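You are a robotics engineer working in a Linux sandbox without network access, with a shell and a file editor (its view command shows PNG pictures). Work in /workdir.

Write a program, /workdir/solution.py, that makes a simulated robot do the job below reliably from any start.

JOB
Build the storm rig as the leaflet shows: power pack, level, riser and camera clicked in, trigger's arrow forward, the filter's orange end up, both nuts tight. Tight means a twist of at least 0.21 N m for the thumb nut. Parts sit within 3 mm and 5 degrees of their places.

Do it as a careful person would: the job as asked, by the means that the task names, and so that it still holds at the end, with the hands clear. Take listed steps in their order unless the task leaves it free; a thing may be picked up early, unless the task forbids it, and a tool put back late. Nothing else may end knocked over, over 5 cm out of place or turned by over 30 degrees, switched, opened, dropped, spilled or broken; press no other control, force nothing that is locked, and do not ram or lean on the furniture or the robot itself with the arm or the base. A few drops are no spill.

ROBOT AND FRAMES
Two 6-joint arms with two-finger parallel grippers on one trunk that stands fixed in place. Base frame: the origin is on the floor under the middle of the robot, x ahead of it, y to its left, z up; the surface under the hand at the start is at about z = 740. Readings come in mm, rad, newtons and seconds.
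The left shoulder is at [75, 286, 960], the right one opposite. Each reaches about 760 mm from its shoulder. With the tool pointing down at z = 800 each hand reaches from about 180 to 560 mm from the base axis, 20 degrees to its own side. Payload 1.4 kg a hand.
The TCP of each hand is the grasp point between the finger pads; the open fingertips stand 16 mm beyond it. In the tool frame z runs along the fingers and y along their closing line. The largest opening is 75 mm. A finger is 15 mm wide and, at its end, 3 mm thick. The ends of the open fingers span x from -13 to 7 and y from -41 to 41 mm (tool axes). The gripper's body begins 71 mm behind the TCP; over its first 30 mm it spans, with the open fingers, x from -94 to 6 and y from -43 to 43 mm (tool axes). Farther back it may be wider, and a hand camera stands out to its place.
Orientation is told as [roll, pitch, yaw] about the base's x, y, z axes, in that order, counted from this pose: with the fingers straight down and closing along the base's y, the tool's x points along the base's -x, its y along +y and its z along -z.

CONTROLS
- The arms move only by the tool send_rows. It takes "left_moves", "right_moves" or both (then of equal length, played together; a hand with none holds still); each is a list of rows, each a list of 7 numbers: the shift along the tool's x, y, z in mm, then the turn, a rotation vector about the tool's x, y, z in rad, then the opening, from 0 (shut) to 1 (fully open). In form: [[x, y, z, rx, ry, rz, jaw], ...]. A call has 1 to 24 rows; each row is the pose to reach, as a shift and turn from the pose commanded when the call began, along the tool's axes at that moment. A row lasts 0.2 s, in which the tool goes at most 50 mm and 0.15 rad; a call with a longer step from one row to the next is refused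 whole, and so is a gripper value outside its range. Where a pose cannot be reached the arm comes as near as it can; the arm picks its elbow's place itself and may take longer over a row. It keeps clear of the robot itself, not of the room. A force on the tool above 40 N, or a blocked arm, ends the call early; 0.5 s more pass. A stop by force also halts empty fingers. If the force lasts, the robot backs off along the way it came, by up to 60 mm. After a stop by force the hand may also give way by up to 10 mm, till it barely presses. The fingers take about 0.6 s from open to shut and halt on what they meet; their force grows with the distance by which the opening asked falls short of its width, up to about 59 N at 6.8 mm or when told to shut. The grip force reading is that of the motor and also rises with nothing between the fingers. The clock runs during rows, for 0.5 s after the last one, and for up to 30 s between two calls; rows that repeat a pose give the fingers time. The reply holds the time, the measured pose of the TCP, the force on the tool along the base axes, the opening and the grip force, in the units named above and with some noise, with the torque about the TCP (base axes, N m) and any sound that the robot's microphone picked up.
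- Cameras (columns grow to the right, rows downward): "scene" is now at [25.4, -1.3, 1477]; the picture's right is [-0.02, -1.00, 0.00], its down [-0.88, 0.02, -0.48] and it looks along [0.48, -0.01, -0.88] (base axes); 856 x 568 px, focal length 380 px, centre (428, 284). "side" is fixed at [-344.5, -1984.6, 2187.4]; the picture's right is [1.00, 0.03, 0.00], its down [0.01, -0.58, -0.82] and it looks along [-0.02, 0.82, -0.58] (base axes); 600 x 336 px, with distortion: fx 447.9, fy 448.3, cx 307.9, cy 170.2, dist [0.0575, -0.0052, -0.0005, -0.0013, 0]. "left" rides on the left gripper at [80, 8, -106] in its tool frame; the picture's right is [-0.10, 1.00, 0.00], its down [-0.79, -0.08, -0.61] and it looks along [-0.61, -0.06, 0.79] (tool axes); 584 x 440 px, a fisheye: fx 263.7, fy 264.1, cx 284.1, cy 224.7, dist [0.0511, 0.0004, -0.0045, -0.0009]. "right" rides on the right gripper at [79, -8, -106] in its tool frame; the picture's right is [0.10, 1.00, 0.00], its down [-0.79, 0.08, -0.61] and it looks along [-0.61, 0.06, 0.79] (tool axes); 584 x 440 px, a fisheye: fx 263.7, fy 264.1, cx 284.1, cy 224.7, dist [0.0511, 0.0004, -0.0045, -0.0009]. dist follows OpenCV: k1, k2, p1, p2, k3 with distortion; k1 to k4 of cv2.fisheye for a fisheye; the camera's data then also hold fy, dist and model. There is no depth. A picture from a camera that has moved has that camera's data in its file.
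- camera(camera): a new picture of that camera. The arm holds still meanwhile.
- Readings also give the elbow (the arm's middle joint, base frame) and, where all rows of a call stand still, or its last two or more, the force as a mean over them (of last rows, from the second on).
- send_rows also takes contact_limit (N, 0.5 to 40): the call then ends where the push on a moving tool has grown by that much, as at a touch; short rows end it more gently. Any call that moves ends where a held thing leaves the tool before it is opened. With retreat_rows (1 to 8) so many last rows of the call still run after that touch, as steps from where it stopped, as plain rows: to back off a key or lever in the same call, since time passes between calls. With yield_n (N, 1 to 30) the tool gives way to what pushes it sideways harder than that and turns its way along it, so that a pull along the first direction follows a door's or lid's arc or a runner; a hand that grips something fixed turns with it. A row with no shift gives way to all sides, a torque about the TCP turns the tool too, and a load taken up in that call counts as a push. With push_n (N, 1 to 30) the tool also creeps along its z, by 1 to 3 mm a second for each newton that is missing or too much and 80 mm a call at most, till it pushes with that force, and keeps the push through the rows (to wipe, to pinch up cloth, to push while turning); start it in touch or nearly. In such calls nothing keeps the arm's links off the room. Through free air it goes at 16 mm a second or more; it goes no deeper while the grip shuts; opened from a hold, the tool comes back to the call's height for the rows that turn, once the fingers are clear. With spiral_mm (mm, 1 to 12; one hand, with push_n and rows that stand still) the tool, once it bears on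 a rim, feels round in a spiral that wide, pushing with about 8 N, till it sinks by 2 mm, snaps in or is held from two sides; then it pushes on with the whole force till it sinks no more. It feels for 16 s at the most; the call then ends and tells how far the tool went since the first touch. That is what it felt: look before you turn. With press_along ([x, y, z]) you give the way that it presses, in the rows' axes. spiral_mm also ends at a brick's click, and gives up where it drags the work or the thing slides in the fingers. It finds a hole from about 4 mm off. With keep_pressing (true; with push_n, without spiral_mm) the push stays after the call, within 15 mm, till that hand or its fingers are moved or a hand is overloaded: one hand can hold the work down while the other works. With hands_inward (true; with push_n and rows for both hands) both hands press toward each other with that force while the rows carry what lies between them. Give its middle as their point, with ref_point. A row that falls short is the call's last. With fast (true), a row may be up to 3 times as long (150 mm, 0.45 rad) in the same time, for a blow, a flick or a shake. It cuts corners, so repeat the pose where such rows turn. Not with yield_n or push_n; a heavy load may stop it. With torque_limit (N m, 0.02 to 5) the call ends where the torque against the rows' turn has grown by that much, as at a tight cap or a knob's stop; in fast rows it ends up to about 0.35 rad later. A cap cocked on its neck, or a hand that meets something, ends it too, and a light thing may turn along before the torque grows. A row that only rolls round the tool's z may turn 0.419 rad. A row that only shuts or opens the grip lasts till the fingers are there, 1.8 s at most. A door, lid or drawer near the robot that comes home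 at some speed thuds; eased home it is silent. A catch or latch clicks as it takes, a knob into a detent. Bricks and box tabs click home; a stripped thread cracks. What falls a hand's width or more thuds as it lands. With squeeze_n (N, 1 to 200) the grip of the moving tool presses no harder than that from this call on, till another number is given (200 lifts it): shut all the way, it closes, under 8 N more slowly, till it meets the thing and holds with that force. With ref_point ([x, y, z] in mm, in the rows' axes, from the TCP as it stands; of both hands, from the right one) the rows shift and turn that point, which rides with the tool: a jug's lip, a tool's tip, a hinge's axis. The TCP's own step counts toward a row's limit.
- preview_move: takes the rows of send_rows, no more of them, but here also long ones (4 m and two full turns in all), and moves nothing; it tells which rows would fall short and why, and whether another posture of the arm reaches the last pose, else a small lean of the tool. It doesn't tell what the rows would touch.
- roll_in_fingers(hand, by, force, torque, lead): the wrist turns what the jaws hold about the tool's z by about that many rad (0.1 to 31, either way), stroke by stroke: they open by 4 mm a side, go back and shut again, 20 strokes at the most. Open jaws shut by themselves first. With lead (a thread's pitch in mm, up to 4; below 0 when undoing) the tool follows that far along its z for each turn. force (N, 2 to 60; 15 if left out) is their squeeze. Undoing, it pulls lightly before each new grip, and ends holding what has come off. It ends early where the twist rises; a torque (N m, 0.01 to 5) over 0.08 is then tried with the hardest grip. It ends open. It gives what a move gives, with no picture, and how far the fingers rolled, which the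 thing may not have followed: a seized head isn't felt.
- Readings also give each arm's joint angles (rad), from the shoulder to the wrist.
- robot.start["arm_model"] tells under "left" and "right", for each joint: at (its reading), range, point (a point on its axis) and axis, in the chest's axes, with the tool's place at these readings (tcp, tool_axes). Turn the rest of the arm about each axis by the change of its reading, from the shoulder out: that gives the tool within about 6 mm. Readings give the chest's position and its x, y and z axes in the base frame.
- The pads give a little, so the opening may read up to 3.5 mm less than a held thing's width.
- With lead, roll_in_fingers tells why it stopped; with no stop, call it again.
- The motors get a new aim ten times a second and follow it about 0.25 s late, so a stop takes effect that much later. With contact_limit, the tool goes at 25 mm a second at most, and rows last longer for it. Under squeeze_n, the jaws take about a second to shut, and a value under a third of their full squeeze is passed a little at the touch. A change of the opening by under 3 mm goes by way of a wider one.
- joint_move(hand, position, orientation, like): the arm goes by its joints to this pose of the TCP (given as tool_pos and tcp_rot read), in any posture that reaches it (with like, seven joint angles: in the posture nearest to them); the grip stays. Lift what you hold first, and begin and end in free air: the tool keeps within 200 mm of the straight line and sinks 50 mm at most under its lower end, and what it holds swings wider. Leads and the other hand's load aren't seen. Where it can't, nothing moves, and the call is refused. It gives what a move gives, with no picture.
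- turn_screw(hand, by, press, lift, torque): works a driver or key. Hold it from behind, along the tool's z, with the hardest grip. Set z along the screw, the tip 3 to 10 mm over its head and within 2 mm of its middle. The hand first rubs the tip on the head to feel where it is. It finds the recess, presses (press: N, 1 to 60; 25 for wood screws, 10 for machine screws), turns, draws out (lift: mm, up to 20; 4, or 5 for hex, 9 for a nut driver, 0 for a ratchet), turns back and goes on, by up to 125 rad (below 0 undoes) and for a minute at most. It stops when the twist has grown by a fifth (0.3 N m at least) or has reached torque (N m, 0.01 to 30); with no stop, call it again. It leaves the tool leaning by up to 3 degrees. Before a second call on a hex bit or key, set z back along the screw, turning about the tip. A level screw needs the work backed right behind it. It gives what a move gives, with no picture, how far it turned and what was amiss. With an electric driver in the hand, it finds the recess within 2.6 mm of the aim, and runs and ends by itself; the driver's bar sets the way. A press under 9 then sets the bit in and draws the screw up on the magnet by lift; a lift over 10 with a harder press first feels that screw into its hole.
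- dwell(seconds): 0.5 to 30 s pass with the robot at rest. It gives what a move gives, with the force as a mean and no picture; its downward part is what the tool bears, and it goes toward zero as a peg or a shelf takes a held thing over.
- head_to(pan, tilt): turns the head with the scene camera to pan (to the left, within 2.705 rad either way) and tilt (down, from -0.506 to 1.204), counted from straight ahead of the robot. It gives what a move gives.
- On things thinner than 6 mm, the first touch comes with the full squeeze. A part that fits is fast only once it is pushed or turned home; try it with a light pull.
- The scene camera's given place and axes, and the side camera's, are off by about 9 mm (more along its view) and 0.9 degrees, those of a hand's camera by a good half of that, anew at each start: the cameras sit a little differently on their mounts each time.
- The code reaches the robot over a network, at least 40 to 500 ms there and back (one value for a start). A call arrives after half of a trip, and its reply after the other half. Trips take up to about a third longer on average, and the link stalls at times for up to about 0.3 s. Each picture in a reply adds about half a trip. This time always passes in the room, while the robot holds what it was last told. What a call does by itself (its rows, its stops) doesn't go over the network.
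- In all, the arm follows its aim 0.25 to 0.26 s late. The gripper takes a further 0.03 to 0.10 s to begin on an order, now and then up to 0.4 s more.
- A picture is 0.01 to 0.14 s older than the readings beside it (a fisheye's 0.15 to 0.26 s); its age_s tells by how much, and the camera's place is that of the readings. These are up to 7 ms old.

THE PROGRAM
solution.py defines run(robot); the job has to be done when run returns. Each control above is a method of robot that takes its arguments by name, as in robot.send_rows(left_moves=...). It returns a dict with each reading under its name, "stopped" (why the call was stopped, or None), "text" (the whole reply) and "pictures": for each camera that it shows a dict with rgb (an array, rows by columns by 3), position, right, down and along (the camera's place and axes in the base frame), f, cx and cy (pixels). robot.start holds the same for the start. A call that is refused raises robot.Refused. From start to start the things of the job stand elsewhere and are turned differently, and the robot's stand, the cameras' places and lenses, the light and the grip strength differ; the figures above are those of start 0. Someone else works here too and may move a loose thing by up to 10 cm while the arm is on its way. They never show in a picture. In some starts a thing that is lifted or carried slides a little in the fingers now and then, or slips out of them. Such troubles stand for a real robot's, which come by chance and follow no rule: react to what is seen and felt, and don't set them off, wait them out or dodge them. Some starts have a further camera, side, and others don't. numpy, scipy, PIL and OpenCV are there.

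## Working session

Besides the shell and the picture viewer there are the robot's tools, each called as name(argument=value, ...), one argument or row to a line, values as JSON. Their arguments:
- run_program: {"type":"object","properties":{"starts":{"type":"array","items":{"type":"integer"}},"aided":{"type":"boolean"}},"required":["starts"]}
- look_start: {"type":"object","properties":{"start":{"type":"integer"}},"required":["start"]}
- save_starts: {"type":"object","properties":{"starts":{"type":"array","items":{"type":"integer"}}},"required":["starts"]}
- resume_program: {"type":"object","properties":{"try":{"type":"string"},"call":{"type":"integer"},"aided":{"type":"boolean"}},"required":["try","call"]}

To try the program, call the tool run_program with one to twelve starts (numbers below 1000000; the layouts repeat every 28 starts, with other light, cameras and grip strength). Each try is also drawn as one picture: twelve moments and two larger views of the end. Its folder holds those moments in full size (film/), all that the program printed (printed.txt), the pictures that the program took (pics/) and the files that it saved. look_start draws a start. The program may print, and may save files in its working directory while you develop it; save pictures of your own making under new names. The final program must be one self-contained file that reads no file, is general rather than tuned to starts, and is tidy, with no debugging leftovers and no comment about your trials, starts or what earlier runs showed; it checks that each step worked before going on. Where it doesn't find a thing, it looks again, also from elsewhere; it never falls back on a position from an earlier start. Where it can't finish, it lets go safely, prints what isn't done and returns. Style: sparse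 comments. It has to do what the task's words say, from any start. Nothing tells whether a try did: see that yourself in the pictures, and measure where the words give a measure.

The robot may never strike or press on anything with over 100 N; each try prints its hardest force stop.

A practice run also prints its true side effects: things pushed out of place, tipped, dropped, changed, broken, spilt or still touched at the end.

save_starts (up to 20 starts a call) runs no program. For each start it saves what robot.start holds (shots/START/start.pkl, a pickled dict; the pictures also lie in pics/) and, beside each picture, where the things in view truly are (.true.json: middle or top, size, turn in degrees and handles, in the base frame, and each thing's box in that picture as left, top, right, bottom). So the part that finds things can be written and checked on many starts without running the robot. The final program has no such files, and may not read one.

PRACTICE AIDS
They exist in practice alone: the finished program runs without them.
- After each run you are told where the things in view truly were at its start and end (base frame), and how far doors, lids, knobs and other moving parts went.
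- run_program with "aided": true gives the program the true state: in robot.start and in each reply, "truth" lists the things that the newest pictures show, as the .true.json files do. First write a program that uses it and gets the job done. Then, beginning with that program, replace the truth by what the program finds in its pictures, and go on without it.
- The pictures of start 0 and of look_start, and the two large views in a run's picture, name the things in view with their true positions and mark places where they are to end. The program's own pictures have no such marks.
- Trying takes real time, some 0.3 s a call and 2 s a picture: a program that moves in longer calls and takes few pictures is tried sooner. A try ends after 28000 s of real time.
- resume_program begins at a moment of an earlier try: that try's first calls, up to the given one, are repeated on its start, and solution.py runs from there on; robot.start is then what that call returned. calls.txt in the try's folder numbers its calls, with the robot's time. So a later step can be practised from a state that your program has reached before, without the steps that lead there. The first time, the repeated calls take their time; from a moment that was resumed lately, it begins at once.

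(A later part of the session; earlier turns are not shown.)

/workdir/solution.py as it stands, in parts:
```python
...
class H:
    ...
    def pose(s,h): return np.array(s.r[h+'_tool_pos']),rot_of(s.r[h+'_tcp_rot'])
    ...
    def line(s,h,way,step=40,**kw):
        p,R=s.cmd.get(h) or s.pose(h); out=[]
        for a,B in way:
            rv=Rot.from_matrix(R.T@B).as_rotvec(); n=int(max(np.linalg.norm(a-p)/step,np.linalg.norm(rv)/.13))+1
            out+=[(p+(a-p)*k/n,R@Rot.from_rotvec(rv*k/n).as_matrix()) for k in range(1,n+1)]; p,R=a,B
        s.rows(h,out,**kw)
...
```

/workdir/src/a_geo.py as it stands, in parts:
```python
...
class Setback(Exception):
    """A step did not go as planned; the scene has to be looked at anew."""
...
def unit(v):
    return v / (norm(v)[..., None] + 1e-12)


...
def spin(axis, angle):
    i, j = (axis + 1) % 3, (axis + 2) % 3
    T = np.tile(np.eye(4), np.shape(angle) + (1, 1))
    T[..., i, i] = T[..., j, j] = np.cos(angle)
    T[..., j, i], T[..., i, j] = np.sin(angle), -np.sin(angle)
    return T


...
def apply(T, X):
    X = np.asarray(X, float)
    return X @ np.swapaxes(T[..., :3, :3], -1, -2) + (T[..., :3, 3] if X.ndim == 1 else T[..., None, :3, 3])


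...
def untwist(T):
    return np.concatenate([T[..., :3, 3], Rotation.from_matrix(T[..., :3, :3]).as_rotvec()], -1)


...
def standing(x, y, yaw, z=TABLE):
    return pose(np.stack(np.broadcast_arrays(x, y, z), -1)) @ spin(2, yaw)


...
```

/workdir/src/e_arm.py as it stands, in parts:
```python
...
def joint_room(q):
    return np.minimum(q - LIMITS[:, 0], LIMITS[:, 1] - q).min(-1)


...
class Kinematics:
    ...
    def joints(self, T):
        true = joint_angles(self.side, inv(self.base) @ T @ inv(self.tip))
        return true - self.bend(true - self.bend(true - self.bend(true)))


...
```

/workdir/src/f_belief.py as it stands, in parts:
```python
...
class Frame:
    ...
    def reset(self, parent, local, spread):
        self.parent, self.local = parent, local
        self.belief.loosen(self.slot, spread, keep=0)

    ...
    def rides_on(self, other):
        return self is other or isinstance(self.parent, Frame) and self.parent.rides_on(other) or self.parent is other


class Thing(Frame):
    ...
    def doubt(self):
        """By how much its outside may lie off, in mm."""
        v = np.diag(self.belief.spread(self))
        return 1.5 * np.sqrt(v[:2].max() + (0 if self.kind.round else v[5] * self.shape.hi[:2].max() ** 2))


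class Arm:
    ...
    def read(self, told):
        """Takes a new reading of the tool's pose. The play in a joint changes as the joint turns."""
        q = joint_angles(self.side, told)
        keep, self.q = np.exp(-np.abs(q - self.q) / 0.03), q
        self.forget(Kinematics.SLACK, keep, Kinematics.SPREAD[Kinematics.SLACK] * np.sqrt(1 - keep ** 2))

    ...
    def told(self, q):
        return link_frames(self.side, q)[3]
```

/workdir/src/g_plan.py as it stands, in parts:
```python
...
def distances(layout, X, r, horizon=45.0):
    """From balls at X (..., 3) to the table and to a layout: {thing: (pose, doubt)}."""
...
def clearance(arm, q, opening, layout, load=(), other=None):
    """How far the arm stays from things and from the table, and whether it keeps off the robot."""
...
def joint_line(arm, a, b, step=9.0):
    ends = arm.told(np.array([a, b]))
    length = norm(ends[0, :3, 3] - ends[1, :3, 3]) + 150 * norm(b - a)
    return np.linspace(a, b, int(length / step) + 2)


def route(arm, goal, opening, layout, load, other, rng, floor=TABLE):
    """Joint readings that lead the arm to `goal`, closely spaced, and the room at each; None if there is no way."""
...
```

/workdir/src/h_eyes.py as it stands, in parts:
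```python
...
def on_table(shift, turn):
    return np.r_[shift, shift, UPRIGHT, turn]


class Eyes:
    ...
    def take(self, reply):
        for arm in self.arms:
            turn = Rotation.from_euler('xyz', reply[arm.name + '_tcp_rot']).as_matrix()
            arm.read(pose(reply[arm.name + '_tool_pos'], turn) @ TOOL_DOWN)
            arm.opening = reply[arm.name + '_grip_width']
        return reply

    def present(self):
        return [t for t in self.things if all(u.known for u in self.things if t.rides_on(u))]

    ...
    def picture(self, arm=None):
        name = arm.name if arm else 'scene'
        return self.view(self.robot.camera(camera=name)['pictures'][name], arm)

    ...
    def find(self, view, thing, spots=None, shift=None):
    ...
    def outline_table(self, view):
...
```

View /workdir/tmp/m.png

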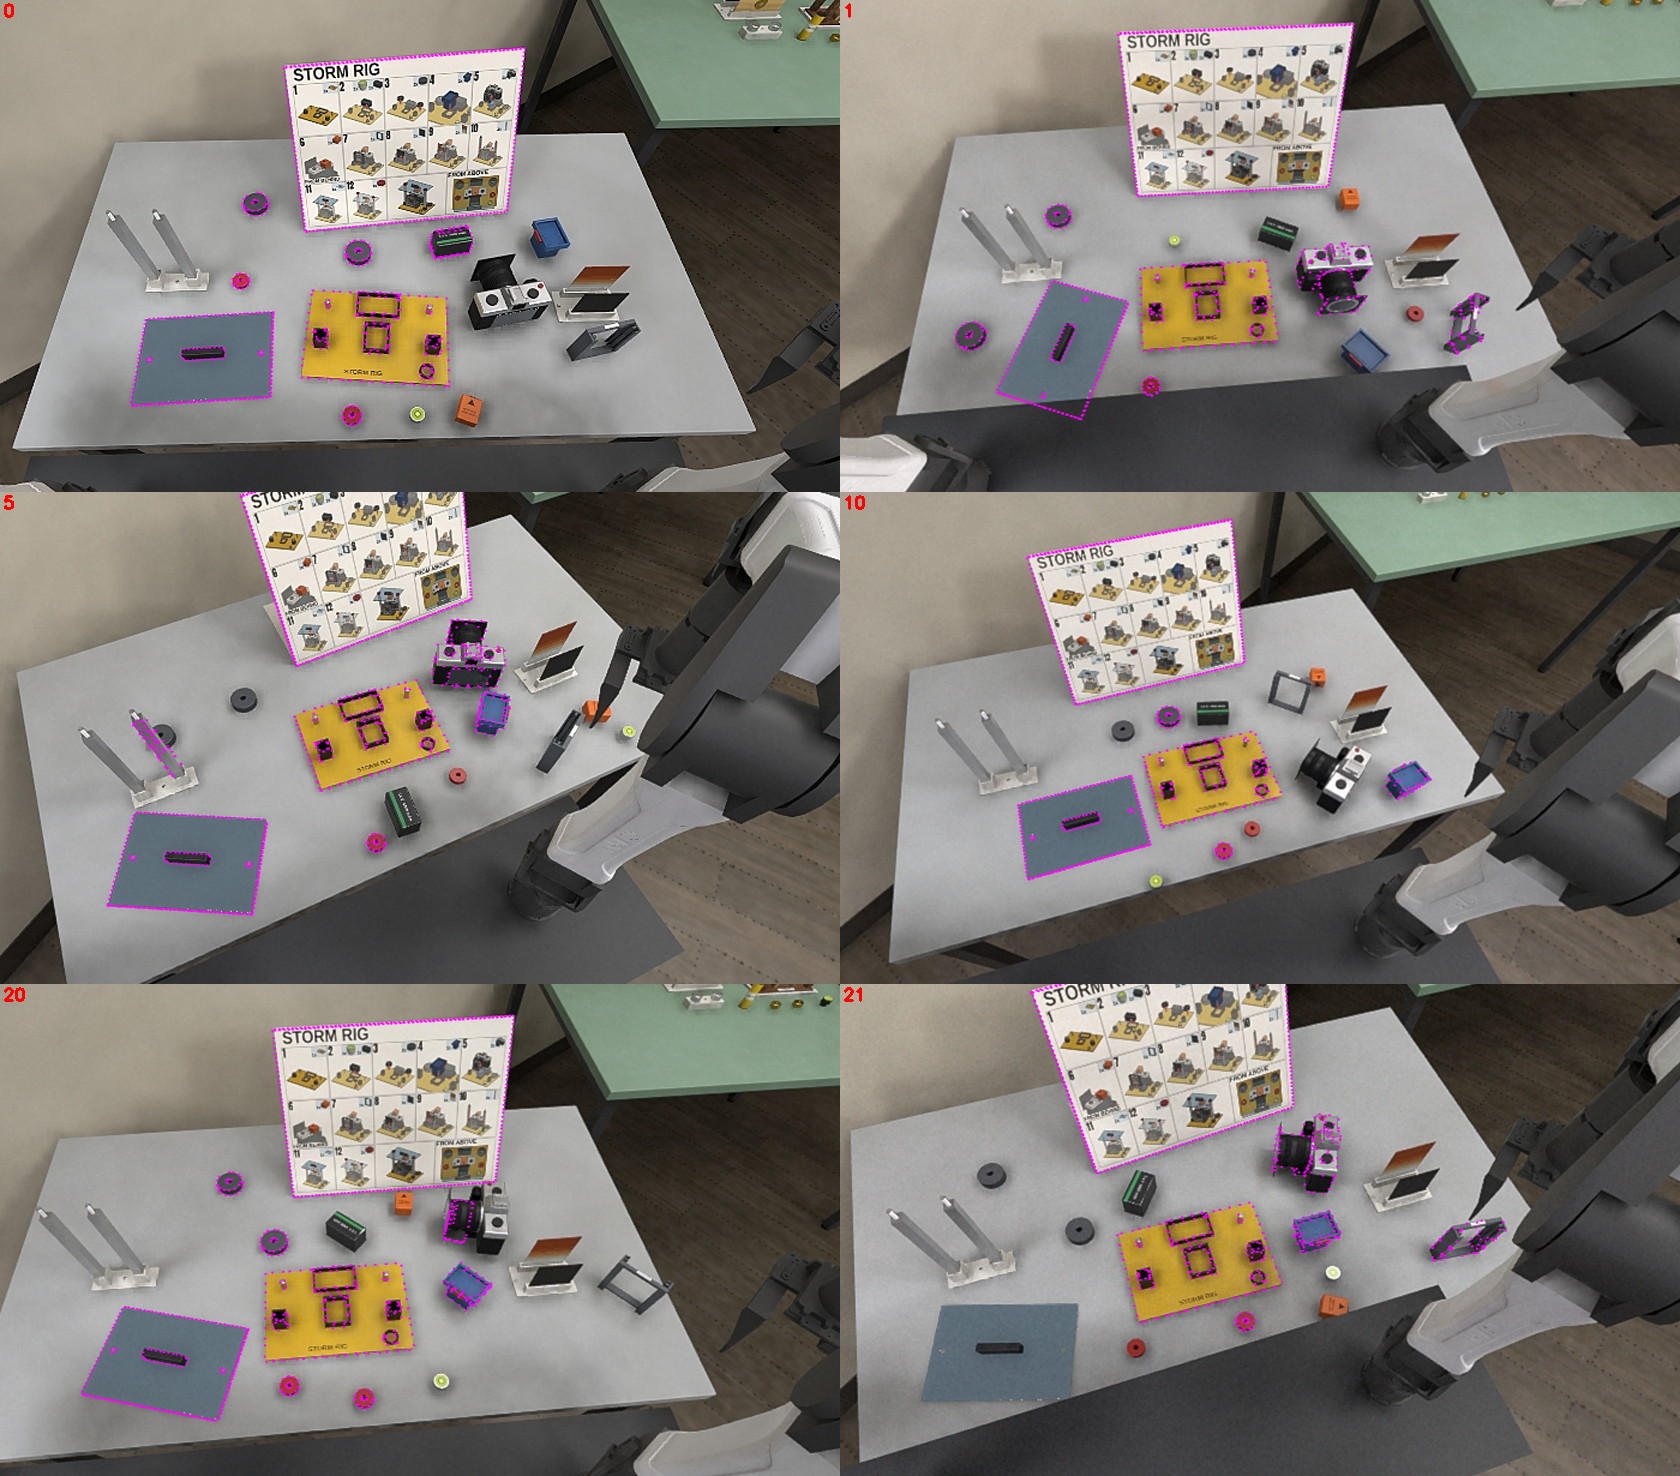

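```bash
cd /workdir && df -h . | tail -1 && cat > src/i_hands.py <<'E'
# ---------------------------------------------------------------- moving

PARKED = np.array([-1.5, -0.1, 1.8, 1.3, 1.57, 0])
ROW_MM, ROW_RAD, ROWS = 44.0, 0.13, 24


def paced(start, poses, limits):
    """Picks rows from closely spaced poses, so that the hand starts and stops gently and keeps to the limits."""
    shift, turn = gap(np.vstack([start[None], poses[:-1]]), poses)
    steps = np.maximum(shift, turn * ROW_MM / ROW_RAD)
    gone = np.cumsum(steps)
    limits = np.minimum(limits, np.sqrt(36 + 18 * np.minimum(gone, gone[-1] - gone)))
    rows, spent = [], 0.0
    for i, cost in enumerate(steps / limits):
        if spent + cost > 1 and i:
            rows.append(poses[i - 1])
            spent = 0.0
        spent += cost
    return np.array(rows + [poses[-1]])


class Hands(Eyes):
    def other(self, arm):
        return self.arms[arm is self.arms[0]]

    def layout(self, near=None):
        """The things that no hand holds, with their doubt. That of the things riding on `near` is left out."""
        free = [t for t in self.present() if not any(t.rides_on(arm) for arm in self.arms)]
        return {t: (t.T, 0.0 if near and t.rides_on(near) else min(t.doubt(), 30)) for t in free}

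    def command(self, name, **arguments):
        try:
            return self.take(getattr(self.robot, name)(**arguments))
        except self.robot.Refused as refusal:
            raise Setback(f'a move was refused: {refusal}')

    def play(self, arm, rows, **options):
        """Sends rows: poses in the tool's axes."""
        rows = [[*row.tolist(), float(arm.jaw / FULL_OPENING)] for row in untwist(np.asarray(rows))]
        return self.command('send_rows', **{arm.name + '_moves': rows}, **options)

    def follow(self, arm, q, limits=ROW_MM, **options):
        """Runs along closely spaced joint readings. Gives the reply of a call that was stopped, else None."""
        poses = paced(arm.told(arm.q), arm.told(q), limits)
        poses = np.vstack([poses, poses[-1:]])
        for part in np.array_split(poses, -(-len(poses) // ROWS)):
            reply = self.play(arm, inv(arm.told(arm.q)) @ part, **options)
            if reply['stopped']:
                return reply
            shift, turn = gap(arm.told(arm.q), part[-1])
            if shift > 25 or turn > 0.15:
                raise Setback(f'the {arm.name} arm fell short of its way')
        return None

    def straight(self, arm, T, speed=ROW_MM, **options):
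        shift, turn = gap(arm.T, T)
        q = arm.kin.joints(line(arm.T, T, int(max(shift, 300 * turn)) + 1))
        if joint_room(q[-1]) < -0.01:
            raise Setback(f'the {arm.name} arm cannot reach there')
        return self.follow(arm, q, speed, **options)

    def reach(self, arm, T, within=0.6, speed=ROW_MM, **options):
        """Goes straight to T and takes up what the soft joints leave."""
        for _ in range(4):
            shift, turn = gap(arm.T, T)
            if max(shift, 120 * turn) < within:
                break
            if self.straight(arm, T, speed, **options):
                raise Setback(f'the {arm.name} hand met something on its way')

    def travel(self, arm, q):
        load = [apply(inv(arm.T) @ t.T, t.shape.skin) for t in self.present() if t.rides_on(arm)]
        found = route(arm, q, max(arm.opening, arm.jaw), self.layout(), np.vstack(load) if load else (),
                      self.other(arm), self.rng)
        if found is None:
            raise Setback(f'no free way for the {arm.name} arm')
        if self.follow(arm, found[0], np.clip(1.1 * found[1], 10, ROW_MM)):
            raise Setback(f'the {arm.name} arm met something on its way')

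    def park(self, arm):
        if np.abs(arm.q - PARKED).max() > 0.1:
            self.travel(arm, PARKED)

    def go(self, arm, T):
        self.park(self.other(arm))
        self.travel(arm, arm.kin.joints(T))

    def set_jaw(self, arm, opening, **options):
        arm.jaw = opening
        return self.play(arm, [np.eye(4)], **options)

    def swing_clear(self):
        """Lifts both hands over anything that may stand on the table and swings them aside."""
        for arm in self.arms:
            high = arm.q - (0, 0.22, 0, -0.1, 0, 0)
            q = np.vstack([joint_line(arm, arm.q, high, 4.0)[1:], joint_line(arm, high, PARKED, 4.0)[1:]])
            if self.follow(arm, q):
                raise Setback(f'the {arm.name} arm met something on its way')

    def viewpoints(self, arm, point, distances, count=160):
        """Joint readings at which the hand's camera has a free view of a point."""
        heading = np.arctan2(point[1] + 300 * arm.side, point[0] - 60)
        yaw, tilt, across, up, distance = self.rng.uniform([-1.1, -0.15, -0.4, 0.15, distances[0]],
                                                           [1.1, 0.75, 0.4, 0.5, distances[1]], (count, 5)).T
        cameras = spin(2, heading + yaw) @ spin(1, -tilt) @ TOOL_DOWN @ arm.camera.local
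        rays = (cameras[:, :3, :3] @ unit(np.c_[across, -up, np.ones(count)])[..., None])[..., 0]
        cameras[:, :3, 3] = point - distance[:, None] * rays
        q = arm.kin.joints(cameras @ inv(arm.camera.local))
        q = q[joint_room(q) > 0.15]
        if len(q):
            things, table, own = clearance(arm, q, FULL_OPENING, self.layout())
            q = q[(things > 22) & (table > 45) & (own > 10)]
        return q


E
cat > mk.py <<'E'
"""python mk.py [devfile] -> solution.py = src + recorder + devfile"""
import sys,glob
s=''.join(open(f).read() for f in sorted(glob.glob('src/*.py'))).rstrip()+'\n'
if len(sys.argv)>1:
    s+=open('rec.py').read()+open(sys.argv[1]).read()
open('solution.py','w').write(s)
E
cat > rec.py <<'E'


import pickle, time, traceback
class Rec:
    def __init__(s,robot): s.r=robot; s.start=robot.start; s.Refused=robot.Refused; s.log=[('start',{},s.strip(robot.start),0)]; s.t0=time.process_time(); s.last=robot.start
    def strip(s,r): return {**r,'pictures':{k:{a:b for a,b in p.items() if a!='rgb'} for k,p in r.get('pictures',{}).items()}}
    def __getattr__(s,name):
        def f(**kw):
            try: r=getattr(s.r,name)(**kw)
            except s.Refused as e: s.log.append((name,kw,{'refused':str(e)},time.process_time()-s.t0)); raise
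            s.log.append((name,kw,s.strip(r),time.process_time()-s.t0)); s.last={**s.last,**r}; return r
        return f
    def note(s,*a): s.log.append(('note',{},a,time.process_time()-s.t0))
def run(robot):
    R=Rec(robot)
    try: main(R)
    except Exception: print(traceback.format_exc()[-900:])
    finally: pickle.dump(R.log,open('calls.pkl','wb')); print('cpu %.0f'%(time.process_time()-R.t0))
KINDS={k.name:k for k in (PLATE,LEVEL,PACK,WEIGHT,RISER,CAMERA,TRIGGER,HOLDER,DARK_FILTER,TALL_FILTER,POST,ROOF,NUT)}
def from_truth(E,truth,sd=6):
    T={}
    for t in truth: T.setdefault(t['name'],[]).append(t)
    for th in E.things:
        k=th.kind
        if k in IN_STANDS:
            ms=[t for kk,_ in IN_STANDS[k] for t in T.get(kk.name,[])]
            if ms: th.reset(None,standing(*np.mean([m['centre'][:2] for m in ms],0),-PI/2),on_table(sd,.05)); th.known=True
        elif th.parent is None and T.get(k.name):
            t=T[k.name].pop(); th.reset(None,standing(*t['centre'][:2],np.radians(t['yaw']))@pose(-k.shape.middle*(1,1,0)),on_table(sd,.05)); th.known=True
E
cat > tmp/x_collect.py <<'E'
def main(R):
    E=Hands(R); E.swing_clear(); v=E.picture(); from_truth(E,R.last['truth'],14)
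    E.outline_table(v); E.table=np.array([[200.,-850],[850,550]]); E.find(v,E.things[2])
    for arm in E.arms:
        ts=[t for t in E.present() if t.parent is None and t.kind is not LEAFLET and t.T[1,3]*arm.side<E.plate.T[1,3]*arm.side+60 and t is not E.plate]
        ts=[E.plate]+[ts[i] for i in E.rng.permutation(len(ts))[:4]]
        for k,t in enumerate(ts):
            q=E.viewpoints(arm,apply(t.T,t.shape.middle),(220,330))
            if not len(q): print('no view',t.kind.name); continue
            arm.jaw=(75,40,75,18,60)[k]
            try: E.travel(arm,q[0])
            except Setback as e: print(e); continue
            R.camera(camera=arm.name)
        arm.jaw=75; E.park(arm)
E
python mk.py tmp/x_collect.py && python -c "import solution"
```

```text
/dev/vda        252G  2.1G   80G   3% /
```

run_program(
  starts=[30,31],
  aided=true,
)

```text
start 30: the program ran to its end; ended at 6 s after 2 calls; force stops 0; side effects: none; picture: runs/013_start30/film.png
truly, at the start (base frame, mm): ground plate middle [451.0, -120.0, 760.0], turned -92.0 degrees; lightning trigger middle [565.0, -499.0, 755.0], turned -53.0 degrees; filter holder middle [300.0, -514.0, 781.0], turned -95.0 degrees; square dark filter middle [464.0, -480.0, 782.0], turned -90.0 degrees; tall graduated filter middle [505.0, -480.0, 795.0], turned -90.0 degrees; round weight middle [623.0, 326.0, 748.0], turned -108.0 degrees; round weight middle [578.0, 85.0, 748.0], turned -102.0 degrees; roof post middle [555.0, 320.0, 847.0], turned -90.0 degrees; roof post middle [555.0, 250.0, 847.0], turned -90.0 degrees; rain roof middle [404.0, 210.0, 752.0], turned -60.0 degrees; camera riser middle [386.0, -382.0, 766.0], turned -161.0 degrees; power pack middle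 [644.0, -53.0, 760.0], turned 130.0 degrees; bubble level middle [316.0, -249.0, 750.0], turned -36.0 degrees; silver camera middle [603.0, -373.0, 788.0], turned -179.0 degrees; thumb nut middle [297.0, -189.0, 747.0], turned -122.0 degrees; thumb nut middle [251.0, -43.0, 747.0], turned -95.0 degrees
truly, at the end (base frame, mm): ground plate middle [451.0, -120.0, 760.0], turned -92.0 degrees; lightning trigger middle [565.0, -499.0, 755.0], turned -53.0 degrees; filter holder middle [300.0, -514.0, 781.0], turned -95.0 degrees; square dark filter middle [464.0, -480.0, 782.0], turned -90.0 degrees; tall graduated filter middle [505.0, -480.0, 795.0], turned -90.0 degrees; round weight middle [623.0, 326.0, 748.0], turned -108.0 degrees; round weight middle [578.0, 85.0, 748.0], turned -102.0 degrees; roof post middle [555.0, 320.0, 847.0], turned -90.0 degrees; roof post middle [555.0, 250.0, 847.0], turned -90.0 degrees; rain roof middle [404.0, 210.0, 752.0], turned -60.0 degrees; camera riser middle [386.0, -382.0, 766.0], turned -161.0 degrees; power pack middle [644.0, -53.0, 760.0], turned 130.0 degrees; bubble level middle [316.0, -249.0, 750.0], turned -36.0 degrees; silver camera middle [603.0, -373.0, 788.0], turned -179.0 degrees; thumb nut middle [297.0, -189.0, 747.0], turned -122.0 degrees; thumb nut middle [251.0, -43.0, 747.0], turned -95.0 degrees
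Traceback (most recent call last):
  File "solution.py", line 1564, in run
    try: main(R)
         ~~~~^^^
  File "solution.py", line 1579, in main
    E=Hands(R); E.swing_clear(); v=E.picture(); from_truth(E,R.last['truth'],14)
                ~~~~~~~~~~~~~^^
  File "solution.py", line 1532, in swing_clear
    if self.follow(arm, q):
       ~~~~~~~~~~~^^^^^^^^
  File "solution.py", line 1487, in follow
    raise Setback(f'the {arm.name} arm fell short of its way')
<run_path>.Setback: the right arm fell short of its way

cpu 0

start 31: the program ran to its end; ended at 7 s after 2 calls; force stops 0; side effects: none; picture: runs/013_start31/film.png
truly, at the start (base frame, mm): ground plate middle [440.0, -218.0, 760.0], turned -84.0 degrees; lightning trigger middle [566.0, -577.0, 755.0], turned -156.0 degrees; filter holder middle [357.0, -552.0, 781.0], turned 119.0 degrees; square dark filter middle [464.0, -580.0, 782.0], turned -90.0 degrees; tall graduated filter middle [505.0, -580.0, 795.0], turned -90.0 degrees; round weight middle [523.0, 27.0, 748.0], turned 12.0 degrees; round weight middle [728.0, 122.0, 748.0], turned 169.0 degrees; roof post middle [555.0, 220.0, 847.0], turned -90.0 degrees; roof post middle [555.0, 150.0, 847.0], turned -90.0 degrees; rain roof middle [374.0, 52.0, 752.0], turned -88.0 degrees; camera riser middle [409.0, -438.0, 766.0], turned 84.0 degrees; power pack middle [604.0, -215.0, 760.0], turned 89.0 degrees; bubble level middle [584.0, -329.0, 750.0], turned -57.0 degrees; silver camera middle [528.0, -426.0, 788.0], turned 5.0 degrees; thumb nut middle [298.0, -143.0, 747.0], turned -142.0 degrees; thumb nut middle [292.0, -413.0, 747.0], turned -113.0 degrees
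truly, at the end (base frame, mm): ground plate middle [440.0, -218.0, 760.0], turned -84.0 degrees; lightning trigger middle [566.0, -577.0, 755.0], turned -156.0 degrees; filter holder middle [357.0, -552.0, 781.0], turned 119.0 degrees; square dark filter middle [464.0, -580.0, 782.0], turned -90.0 degrees; tall graduated filter middle [505.0, -580.0, 795.0], turned -90.0 degrees; round weight middle [523.0, 27.0, 748.0], turned 12.0 degrees; round weight middle [728.0, 122.0, 748.0], turned 169.0 degrees; roof post middle [555.0, 220.0, 847.0], turned -90.0 degrees; roof post middle [555.0, 150.0, 847.0], turned -90.0 degrees; rain roof middle [374.0, 52.0, 752.0], turned -88.0 degrees; camera riser middle [409.0, -438.0, 766.0], turned 84.0 degrees; power pack middle [604.0, -215.0, 760.0], turned 89.0 degrees; bubble level middle [584.0, -329.0, 750.0], turned -57.0 degrees; silver camera middle [528.0, -426.0, 788.0], turned 5.0 degrees; thumb nut middle [298.0, -143.0, 747.0], turned -142.0 degrees; thumb nut middle [292.0, -413.0, 747.0], turned -113.0 degrees
Traceback (most recent call last):
  File "solution.py", line 1564, in run
    try: main(R)
         ~~~~^^^
  File "solution.py", line 1579, in main
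    E=Hands(R); E.swing_clear(); v=E.picture(); from_truth(E,R.last['truth'],14)
                ~~~~~~~~~~~~~^^
  File "solution.py", line 1532, in swing_clear
    if self.follow(arm, q):
       ~~~~~~~~~~~^^^^^^^^
  File "solution.py", line 1487, in follow
    raise Setback(f'the {arm.name} arm fell short of its way')
<run_path>.Setback: the right arm fell short of its way

cpu 0
```

```bash
cd /workdir && cat >> dev.py <<'E'
def calls(run):
    d=glob.glob(f'/workdir/runs/{run}')[-1]; L=pickle.load(open(d+'/calls.pkl','rb')); n=0
    for name,kw,r,t in L:
        if name=='note': continue
        r['no']=n
        for c,p in r.get('pictures',{}).items(): p['file']=f'{d}/pics/{n:03d}_{c}.png'
        n+=1
    return L
def pic(p): return {**p,'rgb':np.array(Image.open(p['file']).convert('RGB'))}
E
python - <<'E'
exec(open('/workdir/dev.py').read())
for run in ('013_start30','013_start31'):
  for name,kw,r,t in calls(run)[1:]:
    print(name,[(k,len(v)) for k,v in kw.items()],r['text'][:1500]); 
E
wc -l src/*.py
```

```text
send_rows [('left_moves', 21)] clock: 4.8
left_tool_pos: [77.4, 533.4, 1007.0]
left_tcp_rot: [0.002, -0.136, 1.503]
left_wrist_force: [0.8, 0.8, 1.2]
left_ft_torque: [0.0, -0.01, -0.04]
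left_grip_width: 75.2
left_gripper_force: 0.1
left_joint angles: [-1.496, -0.098, 0.0, 1.798, 1.306, 1.573, 0.007]
left_elbow: [60.0, 293.8, 1223.0]
right_tool_pos: [278.5, -184.2, 1023.3]
right_tcp_rot: [0.007, -0.002, 0.003]
right_wrist_force: [0.9, -0.3, 0.0]
right_ft_torque: [-0.01, 0.01, 0.01]
right_grip_width: 75.2
right_gripper_force: 0.0
right_joint angles: [0.412, 0.065, 0.0, 1.587, 1.485, 1.566, 0.408]
right_elbow: [94.0, -284.9, 1223.1]
left joints allow a turn about the tool's z of: [2.094, -2.094]
chest position: [-0.2, -0.1, 960.0]
chest axes: [[1.0, 0.0, 0.0], [0.0, 1.0, 0.0], [0.0, 0.0, 1.0]]
head pan, tilt: [-0.246, 1.072]
send_rows [('right_moves', 19)] clock: 6.0
left_tool_pos: [77.4, 532.9, 1006.8]
left_tcp_rot: [0.0, -0.138, 1.503]
left_wrist_force: [-0.4, 1.5, 1.3]
left_ft_torque: [-0.02, 0.01, -0.01]
left_grip_width: 75.2
left_gripper_force: 0.1
left_joint angles: [-1.496, -0.099, 0.0, 1.799, 1.306, 1.573, 0.007]
left_elbow: [60.0, 293.8, 1223.0]
right_tool_pos: [257.6, -194.0, 1050.0]
right_tcp_rot: [0.039, -0.073, 0.002]
right_wrist_force: [1.7, 0.8, 1.6]
right_ft_torque: [0.02, -0.02, 0.02]
right_grip_width: 75.2
right_gripper_force: 0.0
right_joint angles: [0.408, -0.07, 0.0, 1.604, 1.525, 1.564, 0.407]
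right_elbow: [60.9, -299.0, 1222.9]
right hand out of reach, approached as far as the arm can: row 3 (row 3: joint 4 at its end (1 is at the shoulder); short by 19.0 mm and 0.035 rad)
right joints allow a turn about the tool's z of: [1.047, -1.92]
chest position: [-0.2, -0.1, 960.0]
chest axes: [[1.0, 0.0, 0.0], [0.0, 1.0, 0.0], [0.0, 0.0, 1.0]]
head pan, tilt: [-0.246, 1.072]
send_rows [('left_moves', 24)] clock: 5.5
left_tool_pos: [77.2, 534.0, 1005.5]
left_tcp_rot: [-0.002, -0.14, 1.501]
left_wrist_force: [0.2, 2.0, 1.4]
left_ft_torque: [-0.03, 0.01, 0.0]
left_grip_width: 74.9
left_gripper_force: 0.0
left_joint angles: [-1.499, -0.098, 0.0, 1.803, 1.299, 1.569, 0.003]
left_elbow: [59.9, 294.1, 1223.0]
right_tool_pos: [297.9, -389.8, 1031.9]
right_tcp_rot: [0.0, -0.002, 0.004]
right_wrist_force: [0.1, 0.7, 0.6]
right_ft_torque: [-0.04, -0.01, 0.0]
right_grip_width: 74.9
right_gripper_force: 0.1
right_joint angles: [-0.309, 0.106, 0.0, 1.506, 1.529, 1.571, -0.312]
right_elbow: [105.9, -315.0, 1222.0]
left joints allow a turn about the tool's z of: [2.094, -2.094]
chest position: [-0.0, 0.1, 959.8]
chest axes: [[1.0, 0.0, 0.0], [0.0, 1.0, 0.0], [0.0, 0.0, 1.0]]
head pan, tilt: [-0.333, 1.065]
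send_rows [('right_moves', 20)] clock: 6.6
left_tool_pos: [77.2, 534.0, 1005.5]
left_tcp_rot: [-0.002, -0.14, 1.503]
left_wrist_force: [0.6, 1.4, 0.9]
left_ft_torque: [0.0, 0.01, 0.02]
left_grip_width: 74.9
left_gripper_force: 0.1
left_joint angles: [-1.499, -0.098, 0.0, 1.803, 1.299, 1.569, 0.003]
left_elbow: [59.9, 294.1, 1223.0]
right_tool_pos: [293.1, -387.9, 1038.1]
right_tcp_rot: [-0.005, -0.021, 0.005]
right_wrist_force: [2.2, -1.4, 1.0]
right_ft_torque: [0.01, -0.04, 0.02]
right_grip_width: 74.9
right_gripper_force: 0.0
right_joint angles: [-0.307, 0.073, 0.0, 1.515, 1.532, 1.571, -0.312]
right_elbow: [98.1, -312.0, 1222.9]
right hand out of reach, approached as far as the arm can: row 2 (row 2: joint 4 at its end (1 is at the shoulder); short by 20.0 mm and 0.035 rad)
right joints allow a turn about the tool's z of: [2.443, -1.745]
chest position: [-0.0, 0.1, 959.8]
chest axes: [[1.0, 0.0, 0.0], [0.0, 1.0, 0.0], [0.0, 0.0, 1.0]]
head pan, tilt: [-0.333, 1.065]
  104 src/a_geo.py
  185 src/b_shape.py
  125 src/c_parts.py
  274 src/d_view.py
  118 src/e_arm.py
  128 src/f_belief.py
  280 src/g_plan.py
  221 src/h_eyes.py
  115 src/i_hands.py
 1550 total
```

```bash
cd /workdir && sed -i 's/high = arm.q - (0, 0.22, 0, -0.1, 0, 0)/high = np.clip(arm.q - (0, 0.22, 0, 0, 0, 0), *(LIMITS + (0.05, -0.05)).T)/' src/i_hands.py && python mk.py tmp/x_collect.py
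```

```text
(no output)
```

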